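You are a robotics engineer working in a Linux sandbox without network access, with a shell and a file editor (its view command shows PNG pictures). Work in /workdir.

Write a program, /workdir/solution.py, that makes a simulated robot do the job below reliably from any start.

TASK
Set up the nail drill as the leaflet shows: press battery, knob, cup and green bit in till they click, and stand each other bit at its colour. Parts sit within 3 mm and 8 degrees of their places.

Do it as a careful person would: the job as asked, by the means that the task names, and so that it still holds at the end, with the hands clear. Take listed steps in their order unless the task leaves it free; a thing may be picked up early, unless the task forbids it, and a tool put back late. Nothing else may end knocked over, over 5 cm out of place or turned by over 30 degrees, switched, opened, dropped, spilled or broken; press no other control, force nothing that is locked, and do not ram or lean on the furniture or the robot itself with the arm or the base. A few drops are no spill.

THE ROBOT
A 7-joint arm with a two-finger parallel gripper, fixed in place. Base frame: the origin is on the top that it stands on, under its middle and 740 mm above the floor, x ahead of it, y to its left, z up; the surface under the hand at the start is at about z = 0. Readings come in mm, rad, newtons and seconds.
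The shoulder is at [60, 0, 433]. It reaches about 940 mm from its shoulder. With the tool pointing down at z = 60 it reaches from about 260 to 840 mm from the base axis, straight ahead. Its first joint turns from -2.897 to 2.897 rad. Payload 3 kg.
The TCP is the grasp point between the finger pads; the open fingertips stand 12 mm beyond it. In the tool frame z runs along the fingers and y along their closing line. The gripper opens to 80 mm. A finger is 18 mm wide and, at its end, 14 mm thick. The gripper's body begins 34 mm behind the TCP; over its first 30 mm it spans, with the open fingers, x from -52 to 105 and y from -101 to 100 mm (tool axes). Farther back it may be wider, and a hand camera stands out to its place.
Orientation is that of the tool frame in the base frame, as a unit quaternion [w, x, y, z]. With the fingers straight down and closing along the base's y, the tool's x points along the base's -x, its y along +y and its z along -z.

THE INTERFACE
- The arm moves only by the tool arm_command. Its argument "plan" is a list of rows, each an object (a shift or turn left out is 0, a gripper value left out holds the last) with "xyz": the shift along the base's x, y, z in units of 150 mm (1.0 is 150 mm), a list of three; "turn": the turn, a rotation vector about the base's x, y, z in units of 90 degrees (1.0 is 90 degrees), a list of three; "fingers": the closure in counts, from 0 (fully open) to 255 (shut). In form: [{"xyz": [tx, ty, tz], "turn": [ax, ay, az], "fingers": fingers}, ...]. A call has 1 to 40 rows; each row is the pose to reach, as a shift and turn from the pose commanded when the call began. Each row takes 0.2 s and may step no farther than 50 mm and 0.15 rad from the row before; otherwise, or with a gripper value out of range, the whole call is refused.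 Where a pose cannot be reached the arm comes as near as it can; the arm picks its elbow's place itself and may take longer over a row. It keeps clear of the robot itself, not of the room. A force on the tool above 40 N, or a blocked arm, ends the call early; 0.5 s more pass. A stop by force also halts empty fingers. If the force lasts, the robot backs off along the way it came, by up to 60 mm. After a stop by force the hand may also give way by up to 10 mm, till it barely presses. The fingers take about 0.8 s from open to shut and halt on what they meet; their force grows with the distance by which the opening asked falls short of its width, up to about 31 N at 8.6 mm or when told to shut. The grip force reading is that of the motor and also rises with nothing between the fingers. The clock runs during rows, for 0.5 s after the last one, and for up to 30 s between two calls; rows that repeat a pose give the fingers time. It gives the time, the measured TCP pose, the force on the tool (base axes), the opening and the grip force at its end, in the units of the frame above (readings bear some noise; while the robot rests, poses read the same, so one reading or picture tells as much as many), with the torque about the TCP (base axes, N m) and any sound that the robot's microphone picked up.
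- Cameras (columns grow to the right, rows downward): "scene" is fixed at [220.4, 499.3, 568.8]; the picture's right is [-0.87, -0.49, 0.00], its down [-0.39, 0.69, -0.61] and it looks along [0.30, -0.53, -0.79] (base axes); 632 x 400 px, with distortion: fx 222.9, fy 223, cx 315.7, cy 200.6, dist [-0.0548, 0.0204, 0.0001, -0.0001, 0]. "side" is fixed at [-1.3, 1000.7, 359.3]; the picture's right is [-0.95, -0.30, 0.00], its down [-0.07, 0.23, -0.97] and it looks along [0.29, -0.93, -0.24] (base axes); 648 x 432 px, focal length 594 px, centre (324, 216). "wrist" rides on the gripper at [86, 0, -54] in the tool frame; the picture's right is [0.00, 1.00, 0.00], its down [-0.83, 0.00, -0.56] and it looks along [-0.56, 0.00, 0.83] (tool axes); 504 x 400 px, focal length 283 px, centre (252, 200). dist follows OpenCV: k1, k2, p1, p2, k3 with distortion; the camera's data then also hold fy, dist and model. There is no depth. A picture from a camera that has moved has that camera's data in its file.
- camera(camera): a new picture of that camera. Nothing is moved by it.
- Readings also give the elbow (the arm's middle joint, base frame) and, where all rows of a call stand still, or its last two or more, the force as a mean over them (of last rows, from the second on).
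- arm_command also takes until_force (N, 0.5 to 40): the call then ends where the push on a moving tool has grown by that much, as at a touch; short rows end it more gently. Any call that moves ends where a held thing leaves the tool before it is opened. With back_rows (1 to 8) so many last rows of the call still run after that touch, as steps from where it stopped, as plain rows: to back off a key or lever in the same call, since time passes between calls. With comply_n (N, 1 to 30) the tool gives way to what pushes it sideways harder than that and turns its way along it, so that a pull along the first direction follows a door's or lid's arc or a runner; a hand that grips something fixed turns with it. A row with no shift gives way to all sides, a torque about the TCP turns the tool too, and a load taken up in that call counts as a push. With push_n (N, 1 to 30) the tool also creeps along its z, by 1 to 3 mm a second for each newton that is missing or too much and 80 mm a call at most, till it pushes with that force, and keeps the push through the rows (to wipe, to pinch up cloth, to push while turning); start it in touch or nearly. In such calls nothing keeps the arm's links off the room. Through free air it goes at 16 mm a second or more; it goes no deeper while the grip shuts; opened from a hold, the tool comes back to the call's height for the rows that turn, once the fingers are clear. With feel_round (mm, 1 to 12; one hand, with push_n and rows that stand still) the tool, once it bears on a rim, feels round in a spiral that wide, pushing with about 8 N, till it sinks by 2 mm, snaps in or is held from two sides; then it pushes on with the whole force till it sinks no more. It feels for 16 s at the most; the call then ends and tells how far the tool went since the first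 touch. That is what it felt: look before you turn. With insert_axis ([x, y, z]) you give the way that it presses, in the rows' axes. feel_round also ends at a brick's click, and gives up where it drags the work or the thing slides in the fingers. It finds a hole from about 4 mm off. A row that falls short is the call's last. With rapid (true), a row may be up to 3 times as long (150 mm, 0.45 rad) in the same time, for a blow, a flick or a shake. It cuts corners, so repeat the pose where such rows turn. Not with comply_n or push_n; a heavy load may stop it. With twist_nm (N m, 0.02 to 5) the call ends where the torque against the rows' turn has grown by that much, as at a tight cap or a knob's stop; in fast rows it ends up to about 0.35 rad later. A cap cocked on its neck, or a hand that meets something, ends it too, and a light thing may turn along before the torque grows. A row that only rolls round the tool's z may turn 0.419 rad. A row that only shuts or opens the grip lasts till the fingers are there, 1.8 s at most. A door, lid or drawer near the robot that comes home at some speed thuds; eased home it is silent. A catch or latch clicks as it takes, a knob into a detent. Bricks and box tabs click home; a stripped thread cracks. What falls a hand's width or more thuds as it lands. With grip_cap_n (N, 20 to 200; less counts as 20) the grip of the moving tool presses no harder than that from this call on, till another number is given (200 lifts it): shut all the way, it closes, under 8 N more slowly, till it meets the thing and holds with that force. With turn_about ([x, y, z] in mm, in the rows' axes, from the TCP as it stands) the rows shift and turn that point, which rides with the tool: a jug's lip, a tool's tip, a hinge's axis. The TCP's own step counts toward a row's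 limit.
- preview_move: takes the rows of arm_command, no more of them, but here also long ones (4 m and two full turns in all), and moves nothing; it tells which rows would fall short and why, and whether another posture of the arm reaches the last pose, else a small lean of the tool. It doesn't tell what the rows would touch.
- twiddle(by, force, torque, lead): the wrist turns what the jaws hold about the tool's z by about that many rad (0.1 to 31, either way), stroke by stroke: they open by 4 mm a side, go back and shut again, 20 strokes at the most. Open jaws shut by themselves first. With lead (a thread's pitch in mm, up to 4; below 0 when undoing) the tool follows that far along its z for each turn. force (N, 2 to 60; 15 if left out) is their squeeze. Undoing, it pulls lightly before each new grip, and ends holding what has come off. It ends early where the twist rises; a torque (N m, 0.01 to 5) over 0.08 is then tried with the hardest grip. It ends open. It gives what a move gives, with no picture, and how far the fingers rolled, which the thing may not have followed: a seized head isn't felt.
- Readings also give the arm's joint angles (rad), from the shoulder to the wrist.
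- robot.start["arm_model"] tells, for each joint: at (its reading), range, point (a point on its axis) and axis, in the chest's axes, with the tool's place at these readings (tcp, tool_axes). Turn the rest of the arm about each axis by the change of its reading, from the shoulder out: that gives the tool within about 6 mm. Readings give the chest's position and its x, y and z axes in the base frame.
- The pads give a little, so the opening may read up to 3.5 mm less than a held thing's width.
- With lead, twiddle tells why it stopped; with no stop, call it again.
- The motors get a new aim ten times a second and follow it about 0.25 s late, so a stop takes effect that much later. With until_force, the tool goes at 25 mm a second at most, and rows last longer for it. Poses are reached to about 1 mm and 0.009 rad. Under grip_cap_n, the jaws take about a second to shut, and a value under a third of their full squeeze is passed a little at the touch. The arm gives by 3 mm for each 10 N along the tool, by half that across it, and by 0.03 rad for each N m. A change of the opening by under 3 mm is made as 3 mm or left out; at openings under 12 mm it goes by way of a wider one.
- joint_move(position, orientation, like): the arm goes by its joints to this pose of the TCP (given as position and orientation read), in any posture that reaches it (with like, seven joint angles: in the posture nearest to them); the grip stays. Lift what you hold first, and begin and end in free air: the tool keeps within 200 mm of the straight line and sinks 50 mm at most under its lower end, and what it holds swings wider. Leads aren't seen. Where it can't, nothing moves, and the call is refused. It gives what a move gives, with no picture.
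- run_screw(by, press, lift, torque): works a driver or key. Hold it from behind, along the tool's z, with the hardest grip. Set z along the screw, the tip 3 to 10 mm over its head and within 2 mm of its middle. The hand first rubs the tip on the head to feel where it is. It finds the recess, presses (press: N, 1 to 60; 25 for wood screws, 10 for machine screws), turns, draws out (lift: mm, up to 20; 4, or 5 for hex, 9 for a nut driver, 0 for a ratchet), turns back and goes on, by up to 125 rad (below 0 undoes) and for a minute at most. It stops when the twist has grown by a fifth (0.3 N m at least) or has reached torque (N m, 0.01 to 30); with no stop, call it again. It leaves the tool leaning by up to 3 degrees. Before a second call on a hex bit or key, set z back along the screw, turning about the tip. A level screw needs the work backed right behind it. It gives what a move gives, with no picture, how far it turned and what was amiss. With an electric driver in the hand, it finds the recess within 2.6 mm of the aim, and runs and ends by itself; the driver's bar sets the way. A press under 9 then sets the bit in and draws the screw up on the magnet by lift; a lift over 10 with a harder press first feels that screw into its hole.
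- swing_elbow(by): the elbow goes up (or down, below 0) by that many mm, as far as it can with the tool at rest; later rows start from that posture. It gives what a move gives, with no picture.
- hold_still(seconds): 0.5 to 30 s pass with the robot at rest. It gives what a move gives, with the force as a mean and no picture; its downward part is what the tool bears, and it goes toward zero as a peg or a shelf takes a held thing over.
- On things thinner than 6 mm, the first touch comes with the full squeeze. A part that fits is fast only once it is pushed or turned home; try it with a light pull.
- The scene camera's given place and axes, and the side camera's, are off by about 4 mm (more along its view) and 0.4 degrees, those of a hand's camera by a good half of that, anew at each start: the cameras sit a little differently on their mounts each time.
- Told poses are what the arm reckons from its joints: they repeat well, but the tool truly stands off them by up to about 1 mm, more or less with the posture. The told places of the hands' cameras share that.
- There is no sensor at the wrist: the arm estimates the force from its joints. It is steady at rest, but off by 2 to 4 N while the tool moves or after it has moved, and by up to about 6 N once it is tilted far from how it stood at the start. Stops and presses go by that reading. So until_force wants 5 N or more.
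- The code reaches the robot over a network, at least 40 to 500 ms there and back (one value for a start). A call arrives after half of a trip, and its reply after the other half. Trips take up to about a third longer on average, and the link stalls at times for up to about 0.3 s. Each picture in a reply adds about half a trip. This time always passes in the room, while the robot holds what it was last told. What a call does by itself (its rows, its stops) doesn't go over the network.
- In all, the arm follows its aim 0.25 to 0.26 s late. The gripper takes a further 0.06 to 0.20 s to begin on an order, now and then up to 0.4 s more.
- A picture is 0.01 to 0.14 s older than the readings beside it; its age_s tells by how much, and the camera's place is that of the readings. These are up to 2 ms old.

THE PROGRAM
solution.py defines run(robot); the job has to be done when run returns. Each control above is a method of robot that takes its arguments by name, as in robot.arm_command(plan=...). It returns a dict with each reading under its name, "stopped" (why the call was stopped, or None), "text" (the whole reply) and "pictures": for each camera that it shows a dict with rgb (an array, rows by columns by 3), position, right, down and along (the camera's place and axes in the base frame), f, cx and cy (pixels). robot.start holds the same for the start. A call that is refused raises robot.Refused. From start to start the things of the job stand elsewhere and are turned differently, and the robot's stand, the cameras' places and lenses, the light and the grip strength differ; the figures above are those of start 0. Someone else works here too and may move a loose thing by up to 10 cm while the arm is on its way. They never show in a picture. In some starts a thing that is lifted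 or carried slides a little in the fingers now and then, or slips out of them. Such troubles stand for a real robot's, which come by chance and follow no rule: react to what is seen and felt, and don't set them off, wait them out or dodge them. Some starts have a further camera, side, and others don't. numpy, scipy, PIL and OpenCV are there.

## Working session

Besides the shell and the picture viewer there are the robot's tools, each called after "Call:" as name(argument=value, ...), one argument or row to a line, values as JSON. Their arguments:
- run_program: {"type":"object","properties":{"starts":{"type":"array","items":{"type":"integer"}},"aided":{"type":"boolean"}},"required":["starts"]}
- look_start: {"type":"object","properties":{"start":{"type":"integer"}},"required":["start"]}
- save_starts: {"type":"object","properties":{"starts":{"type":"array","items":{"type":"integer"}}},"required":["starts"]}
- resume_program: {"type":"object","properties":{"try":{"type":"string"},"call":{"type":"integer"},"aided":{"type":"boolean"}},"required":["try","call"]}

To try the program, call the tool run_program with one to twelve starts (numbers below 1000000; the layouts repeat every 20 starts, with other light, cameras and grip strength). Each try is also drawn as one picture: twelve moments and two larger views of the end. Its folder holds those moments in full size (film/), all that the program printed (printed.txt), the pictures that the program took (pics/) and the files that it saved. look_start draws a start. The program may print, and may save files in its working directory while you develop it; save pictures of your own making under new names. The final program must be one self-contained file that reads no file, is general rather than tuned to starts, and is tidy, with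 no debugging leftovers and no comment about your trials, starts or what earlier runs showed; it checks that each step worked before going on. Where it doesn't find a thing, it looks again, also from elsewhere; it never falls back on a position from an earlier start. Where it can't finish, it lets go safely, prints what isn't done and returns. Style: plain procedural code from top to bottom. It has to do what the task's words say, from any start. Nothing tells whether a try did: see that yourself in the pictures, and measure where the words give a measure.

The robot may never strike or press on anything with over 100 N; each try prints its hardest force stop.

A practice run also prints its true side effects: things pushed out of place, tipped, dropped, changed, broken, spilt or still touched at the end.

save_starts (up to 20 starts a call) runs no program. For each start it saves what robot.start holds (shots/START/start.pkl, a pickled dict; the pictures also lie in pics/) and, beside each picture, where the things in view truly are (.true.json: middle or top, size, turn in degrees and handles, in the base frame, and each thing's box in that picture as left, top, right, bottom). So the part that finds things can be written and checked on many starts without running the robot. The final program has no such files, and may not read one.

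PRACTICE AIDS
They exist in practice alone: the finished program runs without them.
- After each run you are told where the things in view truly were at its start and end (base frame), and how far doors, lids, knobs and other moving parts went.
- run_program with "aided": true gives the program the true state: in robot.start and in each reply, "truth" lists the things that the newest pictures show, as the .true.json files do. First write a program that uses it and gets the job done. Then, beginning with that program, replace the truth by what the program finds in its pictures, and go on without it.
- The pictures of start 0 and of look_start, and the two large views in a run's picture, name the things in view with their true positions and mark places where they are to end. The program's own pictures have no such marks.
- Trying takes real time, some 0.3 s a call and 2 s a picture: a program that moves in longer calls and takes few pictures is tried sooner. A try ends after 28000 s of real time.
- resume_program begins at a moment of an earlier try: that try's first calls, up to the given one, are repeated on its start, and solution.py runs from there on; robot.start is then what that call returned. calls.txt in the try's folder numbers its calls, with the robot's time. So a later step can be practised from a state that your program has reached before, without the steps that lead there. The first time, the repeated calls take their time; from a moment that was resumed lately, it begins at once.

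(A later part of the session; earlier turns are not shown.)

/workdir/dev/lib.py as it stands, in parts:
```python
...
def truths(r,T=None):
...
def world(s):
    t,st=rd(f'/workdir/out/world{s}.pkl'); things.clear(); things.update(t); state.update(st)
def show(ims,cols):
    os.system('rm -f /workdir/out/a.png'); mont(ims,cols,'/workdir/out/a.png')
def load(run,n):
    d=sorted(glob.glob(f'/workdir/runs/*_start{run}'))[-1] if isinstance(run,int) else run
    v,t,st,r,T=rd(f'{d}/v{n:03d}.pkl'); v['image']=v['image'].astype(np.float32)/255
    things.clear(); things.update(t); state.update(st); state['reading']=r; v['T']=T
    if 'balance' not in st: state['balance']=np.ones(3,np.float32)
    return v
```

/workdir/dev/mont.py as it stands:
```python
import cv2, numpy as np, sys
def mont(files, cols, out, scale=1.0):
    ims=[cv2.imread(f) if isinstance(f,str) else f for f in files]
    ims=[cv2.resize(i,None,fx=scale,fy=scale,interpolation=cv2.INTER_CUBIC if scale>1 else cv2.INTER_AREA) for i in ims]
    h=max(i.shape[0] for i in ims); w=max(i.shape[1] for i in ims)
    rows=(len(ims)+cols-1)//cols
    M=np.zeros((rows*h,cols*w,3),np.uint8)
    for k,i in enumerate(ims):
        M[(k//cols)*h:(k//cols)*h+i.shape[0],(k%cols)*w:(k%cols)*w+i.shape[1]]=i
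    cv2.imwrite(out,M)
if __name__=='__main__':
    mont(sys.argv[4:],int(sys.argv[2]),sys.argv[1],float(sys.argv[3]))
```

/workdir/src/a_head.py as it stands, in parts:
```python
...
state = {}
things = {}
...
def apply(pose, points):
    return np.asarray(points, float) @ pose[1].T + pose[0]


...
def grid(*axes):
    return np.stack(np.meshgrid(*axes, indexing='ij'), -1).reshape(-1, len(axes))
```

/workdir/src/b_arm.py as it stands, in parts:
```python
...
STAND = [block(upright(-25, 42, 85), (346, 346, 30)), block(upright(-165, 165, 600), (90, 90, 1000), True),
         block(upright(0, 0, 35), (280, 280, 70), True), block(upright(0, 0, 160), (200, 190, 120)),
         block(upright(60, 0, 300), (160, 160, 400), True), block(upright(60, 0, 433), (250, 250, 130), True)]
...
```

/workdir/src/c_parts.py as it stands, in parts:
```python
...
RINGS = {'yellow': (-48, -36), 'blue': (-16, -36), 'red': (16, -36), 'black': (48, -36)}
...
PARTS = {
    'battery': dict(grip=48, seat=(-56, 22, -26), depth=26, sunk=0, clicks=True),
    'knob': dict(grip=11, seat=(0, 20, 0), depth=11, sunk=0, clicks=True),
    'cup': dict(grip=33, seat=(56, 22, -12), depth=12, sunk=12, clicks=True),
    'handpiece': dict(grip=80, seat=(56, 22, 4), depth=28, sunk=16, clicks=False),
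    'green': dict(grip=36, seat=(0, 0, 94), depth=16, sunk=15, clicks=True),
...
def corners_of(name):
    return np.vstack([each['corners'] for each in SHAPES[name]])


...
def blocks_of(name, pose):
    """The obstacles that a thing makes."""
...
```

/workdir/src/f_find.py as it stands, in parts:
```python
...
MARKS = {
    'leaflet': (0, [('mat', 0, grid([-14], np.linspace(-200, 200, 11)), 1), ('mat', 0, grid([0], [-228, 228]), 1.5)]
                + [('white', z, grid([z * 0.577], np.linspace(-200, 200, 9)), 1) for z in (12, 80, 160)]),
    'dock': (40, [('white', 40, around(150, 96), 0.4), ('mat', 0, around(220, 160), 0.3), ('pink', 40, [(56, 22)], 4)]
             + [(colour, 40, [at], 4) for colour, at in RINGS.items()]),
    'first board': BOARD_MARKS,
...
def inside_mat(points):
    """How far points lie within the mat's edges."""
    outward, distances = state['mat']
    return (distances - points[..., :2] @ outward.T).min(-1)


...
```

```bash
cd /workdir && python - <<'E'
exec(open('/workdir/dev/lib.py').read())
for s in range(20):
    T={}
    for c in ('scene','wrist','side'):
        f=f'/workdir/shots/{s}/pics/000_{c}.true.json'
        if os.path.exists(f): truths(dict(truth=json.load(open(f))['things']),T)
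    print(s,'dock',T['dock']['centre'][:2],T['dock']['yaw'],'missing',[n for n in list(PARTS)+list(MARKS) if n not in T])
    for n in PARTS:
        if n in T and T[n]['tilt']>8: print('     ',n,T[n]['centre'],'yaw',T[n]['yaw'],'tilt',T[n]['tilt'],T[n]['foot_top_z'])
E
cat runs/012_start205/printed.txt | head -40; grep -n -i "stop\|force" runs/012_start205/calls.txt | head
```

```text
0 dock [327.0, 165.0] 162.0 missing ['first board']
      cup [485.0, 463.0, 15.0] yaw 63.0 tilt 90 [0.0, 30.0]
1 dock [371.0, -43.0] 145.0 missing ['first board']
      blue [240.0, -72.0, 7.0] yaw 84.0 tilt 101 [-5.0, 18.0]
2 dock [312.0, 194.0] 147.0 missing ['leaflet', 'second board']
      black [285.0, 23.0, 5.0] yaw -87.0 tilt 82 [-6.0, 15.0]
3 dock [335.0, 217.0] 8.0 missing ['leaflet', 'second board']
      cup [415.0, 542.0, 21.0] yaw 3.0 tilt 108 [-1.0, 42.0]
4 dock [336.0, 193.0] -15.0 missing ['first board']
      cup [430.0, 431.0, 15.0] yaw 83.0 tilt 90 [0.0, 30.0]
5 dock [315.0, 203.0] -43.0 missing ['leaflet', 'second board']
      cup [427.0, 398.0, 15.0] yaw 76.0 tilt 91 [-4.0, 33.0]
6 dock [312.0, 123.0] 156.0 missing ['leaflet', 'second board']
      cup [411.0, 422.0, 15.0] yaw -75.0 tilt 90 [-6.0, 35.0]
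7 dock [291.0, 168.0] -69.0 missing ['second board']
      cup [415.0, 456.0, 15.0] yaw 96.0 tilt 90 [-3.0, 32.0]
      black [221.0, 21.0, 5.0] yaw -120.0 tilt 82 [-6.0, 15.0]
8 dock [318.0, 162.0] 87.0 missing ['first board']
      black [268.0, 27.0, 4.0] yaw 139.0 tilt 82 [-8.0, 17.0]
9 dock [384.0, -48.0] -52.0 missing ['second board']
      cup [676.0, 110.0, 17.0] yaw -110.0 tilt 70 [-10.0, 44.0]
      black [317.0, -120.0, 5.0] yaw -102.0 tilt 82 [-6.0, 15.0]
10 dock [367.0, -91.0] 177.0 missing ['green', 'first board']
      blue [141.0, -129.0, 21.0] yaw 89.0 tilt 30 [-4.0, 46.0]
11 dock [414.0, -19.0] -141.0 missing ['first board']
      black [288.0, -88.0, 5.0] yaw -26.0 tilt 82 [-6.0, 15.0]
12 dock [430.0, -20.0] 109.0 missing ['leaflet', 'second board']
      cup [660.0, 65.0, 20.0] yaw -21.0 tilt 106 [0.0, 40.0]
13 dock [302.0, 126.0] -113.0 missing ['second board']
      cup [423.0, 375.0, 15.0] yaw -83.0 tilt 90 [0.0, 30.0]
      black [257.0, -18.0, 5.0] yaw 69.0 tilt 82 [-6.0, 15.0]
14 dock [399.0, 2.0] 156.0 missing ['green', 'first board']
      black [241.0, -59.0, 5.0] yaw 57.0 tilt 82 [-6.0, 15.0]
      blue [231.0, -42.0, 7.0] yaw -126.0 tilt 101 [-5.0, 18.0]
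15 dock [316.0, 149.0] 9.0 missing ['second board']
      cup [423.0, 388.0, 15.0] yaw -114.0 tilt 90 [0.0, 30.0]
16 dock [265.0, 104.0] 163.0 missing ['first board']
      black [195.0, -68.0, 5.0] yaw 115.0 tilt 82 [-6.0, 15.0]
17 dock [353.0, 196.0] -76.0 missing ['first board', 'second board']
      black [299.0, 36.0, 5.0] yaw -69.0 tilt 82 [-6.0, 15.0]
      blue [173.0, 23.0, 7.0] yaw 78.0 tilt 101 [-5.0, 18.0]
18 dock [291.0, 259.0] -96.0 missing ['second board']
      black [274.0, 113.0, 5.0] yaw 114.0 tilt 82 [-6.0, 15.0]
      blue [206.0, 125.0, 7.0] yaw -90.0 tilt 101 [-5.0, 18.0]
19 dock [260.0, -196.0] -35.0 missing ['first board']
      blue [54.0, -209.0, 21.0] yaw 168.0 tilt 30 [-3.0, 46.0]
[0. 1. 0.] 0 down [  0.  -0. 100.] model 12.0 [-3.  12.5 12. ] touch 12.2 F [-1.9, 1.3, 2.7] T [263.1  21.4   0. ] 
[0. 1. 0.] 20 down [-34.   0.  94.] model 12.4 [-8.  12.5 10.3] touch 14.7 F [-2.1, 0.4, 1.2] T [ 15.5 -59.8 -26.2] 
[0. 1. 0.] 35 down [-57.   0.  82.] model 13.0 [-8.  12.5 10.3] touch 15.3 F [-1.6, 0.4, 3.0] T [165.4  56.9 176.6] 
[0. 1. 0.] 45 down [-71.   0.  71.] model 12.9 [-8.  12.5 10.3] touch 15.0 F [-1.7, -1.3, 3.7] T [ 103.3 -417.7  246. ] 
[0. 1. 0.] 55 down [-82.   0.  58.] model 19.1 [-52. -17. -41.] touch 16.4 F [-2.1, 0.0, 4.3] T [  15.6 -426.6  300.3] 
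[0. 1. 0.] 65 down [-91.  -0.  42.] model 29.8 [-52. -17. -41.] touch 27.9 F [-2.7, -1.0, 3.2] T [ 408.  -337.8  214.5] 
[0. 1. 0.] 78 down [-98.   0.  21.] model 42.3 [-52. -17. -41.] touch 41.1 F [-2.4, -0.1, 2.8] T [ 115.6 -358.7  299.6] 
[0. 1. 0.] -20 down [34. -0. 94.] model 12.4 [ 8.  12.5 10.3] touch 14.6 F [-2.0, -0.4, 2.5] T [-116.6  173.1  -20.9] 
[0. 1. 0.] -30 down [50. -0. 87.] model 12.9 [ 8.  12.5 10.3] touch 15.0 F [-1.6, 1.4, 0.6] T [ -91.7  158.2 -166.3] 
[0. 1. 0.] -40 down [64.  0. 77.] model 30.4 [ 97.  -16.  -41.7] touch 23.4 F [-1.4, -1.9, 3.0] T [111.4 535.4 -16.1] 
[0. 1. 0.] -50 down [76.  0. 65.] model 47.5 [ 97.  -16.  -41.7] touch 41.0 F [-1.8, 0.3, 2.0] T [-137.   338.7 -318. ] 
[0. 1. 0.] -60 down [86.  0. 50.] model 65.5 [115.  -16.  -68.2] touch 59.7 F [-2.4, -1.3, 2.5] T [-176.7  245.    23.7] 
[0. 1. 0.] -75 down [97. -0. 26.] model 93.4 [115.  -16.  -68.2] touch 87.2 F [-2.4, -0.5, 4.3] T [-139.6  368.1  482.2] 
[1. 0. 0.] 12 down [-0. 21. 98.] model 17.2 [-3.  26.5 12. ] touch 17.5 F [-1.9, 1.2, 2.2] T [ -12.2  172.  -108. ] 
[1. 0. 0.] 20 down [-0. 34. 94.] model 20.3 [-3.  26.5 12. ] touch 20.9 F [-1.4, 0.1, 2.3] T [59.1 -6.7 45.4] 
[1. 0. 0.] 30 down [-0. 49. 87.] model 23.6 [-3.  26.5 12. ] touch 24.0 F [-1.1, -0.2, 3.0] T [-407.6  -45.6  106.2] 
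[1. 0. 0.] 45 down [ 0. 71. 71.] model 46.7 [-20. 100. -34.] touch 40.9 F [-2.1, -0.7, 3.1] T [-295.   -19.8  132.7] 
[1. 0. 0.] -30 down [ -0. -50.  87.] model 23.6 [ -3.  -26.5  12. ] touch 24.3 F [-1.3, 0.9, 2.4] T [ 282.6   -5.1 -210.1] 
no [1. 0. 0.] -45
```

```bash
cd /workdir && cat runs/011_start205/log.txt | cut -c1-220 | head -90
```

```text
20s survey  v5 c14 cpu1 [50, 15, -20, -55, 85]
67s refine dock v11 c30 cpu0 [314.4 203.7  39.2] err [-0.6  0.7 -0.8] tilt 0:0
67s measure_dock  v11 c30 cpu3 [-0.  -0.5 -0.8] err [-0.6  0.7 -0.8] tilt 0:0
72s inspect handpiece v13 c34 cpu3 (True, 'err [-0.7  0.6 -0.9] tilt 0:0')
78s inspect cup v15 c38 cpu2 (True, 'err [-0.7  0.7 -1.2] tilt 91:91')
90s inspect battery v17 c46 cpu2 (True, 'err [-0.5  0.3 -1. ] tilt 0:0')
100s inspect knob v19 c54 cpu2 (True, 'err [-0.4  0.2 -0.4] tilt 0:0')
112s inspect green v21 c61 cpu3 (True, 'err [-0.4  0.4 -1.2] tilt 0:0')
120s inspect red v23 c67 cpu2 (True, 'err [-0.5  0.6 -1.3] tilt 2:3')
130s inspect blue v25 c73 cpu2 (True, 'err [-0.7  1.1 -0.7] tilt 0:0')
141s inspect yellow v27 c80 cpu2 (True, 'err [-0.3  0.6 -1.3] tilt 3:3')
154s inspect black v29 c88 cpu2 (True, 'err [ 0.4  0.3 -0.4] tilt 2:0')
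154s take_stock  v29 c88 cpu47 
154s plan_pick battery v29 c88 cpu0 cost 0.0 tool z [-0. -0. -1.] at [219.5 453.3  71.2] open 35 q [ 1.2  0.4  0.   2.4 -0.   0.3 -0.7]
164s refine battery v30 c94 cpu0 [219.1 453.6  19.1] err [-0.6  0.1 -1.1] tilt 1:0
167s refine battery v31 c96 cpu0 [219.5 453.9  19. ] err [-0.3  0.3 -1.2] tilt 1:0
169s refine battery v32 c98 cpu0 [218.9 454.   18.8] err [-0.9  0.5 -1.3] tilt 1:0
173s measure_hold  v33 c102 cpu1 grip@[-0.1  0.1  4.7] tip@[-1.1  0.  52.7] slant -1.2 side 0.1 gap 20.6 err [-1.   0.8 -1.8] tilt 1:0
173s pick battery v33 c102 cpu1 
178s refine dock v34 c106 cpu0 [314.3 203.6  38.8] err [-0.7  0.6 -1.2] tilt 0:0
178s measure_hold  v34 c106 cpu0 grip@[-0.2 -0.1  5.2] tip@[-1.2 -0.1 53.2] slant -1.1 side 0.0 gap 20.6 err [-0.8  1.5 -2.2] tilt 0:1
180s refine dock v35 c108 cpu0 [314.1 203.7  38.9] err [-0.9  0.7 -1.1] tilt 0:0
180s measure_hold  v35 c108 cpu0 grip@[-0.3  0.   4.9] tip@[-1.2 -0.2 52.9] slant -1.1 side 0.2 gap 20.6 err [-1.6  1.3 -1.8] tilt 0:1
182s refine dock v36 c110 cpu0 [314.3 204.1  39.2] err [-0.7  1.1 -0.8] tilt 0:0
182s measure_hold  v36 c110 cpu1 grip@[-0.4 -0.4  4.5] tip@[-1.3 -0.7 52.5] slant -1.0 side 0.4 gap 20.6 err [-0.8  1.  -2. ] tilt 0:1
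183s    arm_command call 112 stopped: stopped in row 7: the force on the tool changed by as much as was asked; the commanded pose now lies on the row's line, as far along as the tool got heard: None F [-2.0, -0.2, 2.1] a
210s    arm_command call 138 stopped: None heard: snap F [-3.4, 1.8, 7.9] at [287.9, 258.1, 65.5] gap 20.6
210s push_in battery v36 c138 cpu0 True left [-0.1  0.4 -0.2] F [-3.4, 1.8, 7.9] snap
216s check_seated battery v37 c142 cpu0 err [-1.   1.2 -1. ] tilt 0:1
216s place battery v37 c142 cpu2 
216s plan_pick knob v37 c142 cpu3 cost 3.3 tool z [ 0. -0. -1.] at [244.6 378.2  34.6] open 43 q [ 1.1  0.5 -0.   2.6  0.   0.1  1.6]
225s refine knob v38 c146 cpu0 [243.6 378.9  19.6] err [-1.3  0.8 -0.4] tilt 1:0
227s refine knob v39 c148 cpu0 [243.7 378.7  19.6] err [-1.1  0.7 -0.4] tilt 1:0
229s refine knob v40 c150 cpu0 [243.3 378.7  19.4] err [-1.7  0.7 -0.6] tilt 0:0
234s measure_hold  v41 c154 cpu0 grip@[0.4 0.1 3.5] tip@[ 0.5  0.1 14.5] slant 0.7 side -0.1 gap 28.8 err [-2.   1.  -0.3] tilt 1:0
234s pick knob v41 c154 cpu1 
239s refine dock v42 c158 cpu0 [314.6 203.5  39. ] err [-0.4  0.5 -1. ] tilt 0:0
239s measure_hold  v42 c158 cpu1 grip@[ 0.6 -0.1  3.6] tip@[ 0.7  0.  14.6] slant 0.6 side -0.4 gap 28.8 err [-1.5  1.8 -0.1] tilt 0:1
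241s refine dock v43 c160 cpu0 [314.7 203.3  39. ] err [-0.3  0.3 -1. ] tilt 0:0
241s measure_hold  v43 c160 cpu0 grip@[ 0.9 -0.1  3.3] tip@[ 1.1 -0.1 14.3] slant 1.4 side -0.1 gap 28.8 err [-1.7  1.4  0.6] tilt 1:1
243s refine dock v44 c162 cpu0 [314.6 203.5  39. ] err [-0.4  0.5 -1. ] tilt 0:0
243s measure_hold  v44 c162 cpu0 grip@[ 1.8 -0.3  1.9] tip@[ 1.5 -0.3 12.9] slant -1.4 side 0.1 gap 28.8 err [-2.1  2.1  1.2] tilt 3:1
244s    arm_command call 164 stopped: stopped in row 3: the force on the tool changed by as much as was asked; the commanded pose now lies on the row's line, as far along as the tool got heard: None F [-2.1, 0.2, 1.6] at
249s push_in knob v44 c168 cpu0 False left [-0.2  1.  12.2] F [-3.9, 0.3, 8.2] 
250s refine dock v45 c170 cpu0 [314.4 203.6  39.1] err [-0.6  0.6 -0.9] tilt 0:0
250s measure_hold  v45 c170 cpu0 grip@[ 1.4 -0.1  3. ] tip@[ 1.6 -0.1 14. ] slant 1.1 side 0.0 gap 28.8 err [-2.   1.9  0.1] tilt 3:2
252s    arm_command call 173 stopped: stopped in row 3: the force on the tool changed by as much as was asked; the commanded pose now lies on the row's line, as far along as the tool got heard: None F [-1.1, 0.0, 1.9] at
257s push_in knob v45 c177 cpu0 False left [-0.5  1.4 10.8] F [-4.8, 2.1, 10.1] 
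258s refine dock v46 c179 cpu0 [314.5 203.5  39. ] err [-0.5  0.5 -1. ] tilt 0:0
258s measure_hold  v46 c179 cpu1 grip@[ 1.  -0.2  3.4] tip@[ 1.2 -0.3 14.4] slant 1.3 side 0.2 gap 28.8 err [-1.5  2.3  0.4] tilt 0:1
260s    arm_command call 182 stopped: stopped in row 3: the force on the tool changed by as much as was asked; the commanded pose now lies on the row's line, as far along as the tool got heard: None F [-1.2, 1.0, 3.3] at
264s push_in knob v46 c185 cpu0 False left [ 0.3  0.3 12.7] F [-2.7, -0.3, 11.1] 
265s refine dock v47 c187 cpu0 [314.6 203.4  39.1] err [-0.4  0.4 -0.9] tilt 0:0
265s measure_hold  v47 c187 cpu0 grip@[ 1.  -0.2  3.2] tip@[ 1.3 -0.3 14.2] slant 1.4 side 0.2 gap 28.8 err [-2.3  1.8  0.3] tilt 0:1
268s    arm_command call 190 stopped: stopped in row 10: the force on the tool changed by as much as was asked; the commanded pose now lies on the row's line, as far along as the tool got heard: None F [-0.6, 1.5, 3.6] a
274s    arm_command call 196 stopped: None heard: snap F [0.3, 1.7, 14.3] at [327.3, 218.5, 54.3] gap 28.8
275s push_in knob v47 c196 cpu0 True left [ 0.2  0.  -0.2] F [0.3, 1.7, 14.3] snap
281s check_seated knob v48 c200 cpu0 err [ 0.2  0.9 -0.9] tilt 1:0
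281s place knob v48 c200 cpu4 
281s plan_pick cup v48 c200 cpu1 None
281s plan_pick cup v48 c200 cpu1 None
281s plan_pick cup v48 c200 cpu1 None
281s plan_pick cup v48 c200 cpu1 None
281s plan_pick cup v48 c200 cpu1 None
281s plan_pick cup v48 c200 cpu1 None
281s plan_pick cup v48 c200 cpu1 None
281s plan_pick cup v48 c200 cpu1 None
281s plan_pick cup v48 c200 cpu1 None
281s plan_pick cup v48 c200 cpu1 None
281s plan_pick cup v48 c200 cpu1 None
281s plan_pick cup v48 c200 cpu1 None
281s plan_pick cup v48 c200 cpu1 None
281s plan_pick cup v48 c200 cpu1 None
281s plan_pick cup v48 c200 cpu1 None
281s plan_pick cup v48 c200 cpu1 None
281s plan_pick cup v48 c200 cpu1 None
281s plan_pick cup v48 c200 cpu1 None
281s plan_pick cup v48 c200 cpu1 None
281s plan_pick cup v48 c200 cpu1 None
281s plan_pick cup v48 c200 cpu1 None
281s plan_pick cup v48 c200 cpu1 None
281s plan_pick cup v48 c200 cpu1 None
281s plan_pick cup v48 c200 cpu1 None
281s plan_pick cup v48 c200 cpu1 None
281s plan_pick cup v48 c200 cpu1 None
281s plan_pick cup v48 c200 cpu1 None
281s plan_pick cup v48 c200 cpu1 None
281s plan_pick cup v48 c200 cpu1 None
281s plan_pick cup v48 c200 cpu1 None
281s plan_pick cup v48 c200 cpu1 None
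```

```bash
cd /workdir && cat >> dev/lib.py <<'E'
def plan_map(title='',extra=(),S=0.42):
    im=np.full((int(1100*S),int(1600*S),3),255,np.uint8)
    px=lambda P:np.c_[(850-P[:,1])*S,(900-P[:,0])*S].astype(np.int32)
    G=grid(np.arange(-200,900,8.),np.arange(-750,850,8.),[0]); 
    for p in px(G[inside_mat(G)>0]): cv2.circle(im,tuple(p),2,(215,235,215),-1)
    for b in STAND[:3]: cv2.polylines(im,[cv2.convexHull(px(apply(b[:2],grid([-1,1],[-1,1],[-1,1])*b[2])))],True,(90,90,90),1)
    C=dict(green=(0,160,0),red=(0,0,255),blue=(255,0,0),yellow=(0,200,220),cup=(180,100,255),handpiece=(0,120,255))
    for n,p in list(things.items())+list(extra):
        P=apply(p,corners_of(n)) if n!='leaflet' else apply(blocks_of(n,p)[0][:2],grid([-1,1],[-1,1],[-1,1])*blocks_of(n,p)[0][2])
        h=cv2.convexHull(px(P))
        if n in PARTS: cv2.fillConvexPoly(im,h,C.get(n,(0,0,0))); cv2.circle(im,tuple(px(p[0][None])[0]),2,(0,0,0),-1)
        else: cv2.polylines(im,[h],True,(40,120,180) if 'board' in n else (0,0,0),1)
    for n,at in RINGS.items(): cv2.circle(im,tuple(px(apply(things['dock'],[(*at,0)]))[0]),3,C.get(n,(0,0,0)),1)
    cv2.putText(im,title,(4,20),0,.7,(0,0,200),2)
    return im
E
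python - <<'E'
exec(open('/workdir/dev/lib.py').read())
for run,n in ((205,29),(202,None)):
    d=f'/workdir/runs/011_start{run}'
    if n is None:
        import re
        n=int(re.search(r'take_stock  v(\d+)',open(d+'/log.txt').read()).group(1))
    v=load(d,n+1); print(list(things))
    pickle.dump((dict(things),{k:state[k] for k in('mount','balance','mat')}),open(f'out/world{run}.pkl','wb'))
ims=[]
for s in (100,205,202,109,110,114,117,119,107):
    world(s); ims.append(plan_map(str(s)))
show(ims,3)
E
```

```text
['leaflet', 'dock', 'first board', 'second board', 'handpiece', 'cup', 'battery', 'knob', 'green', 'red', 'blue', 'yellow', 'black']
['leaflet', 'dock', 'first board', 'second board', 'handpiece', 'cup', 'knob', 'green', 'red', 'blue', 'yellow', 'black']
```

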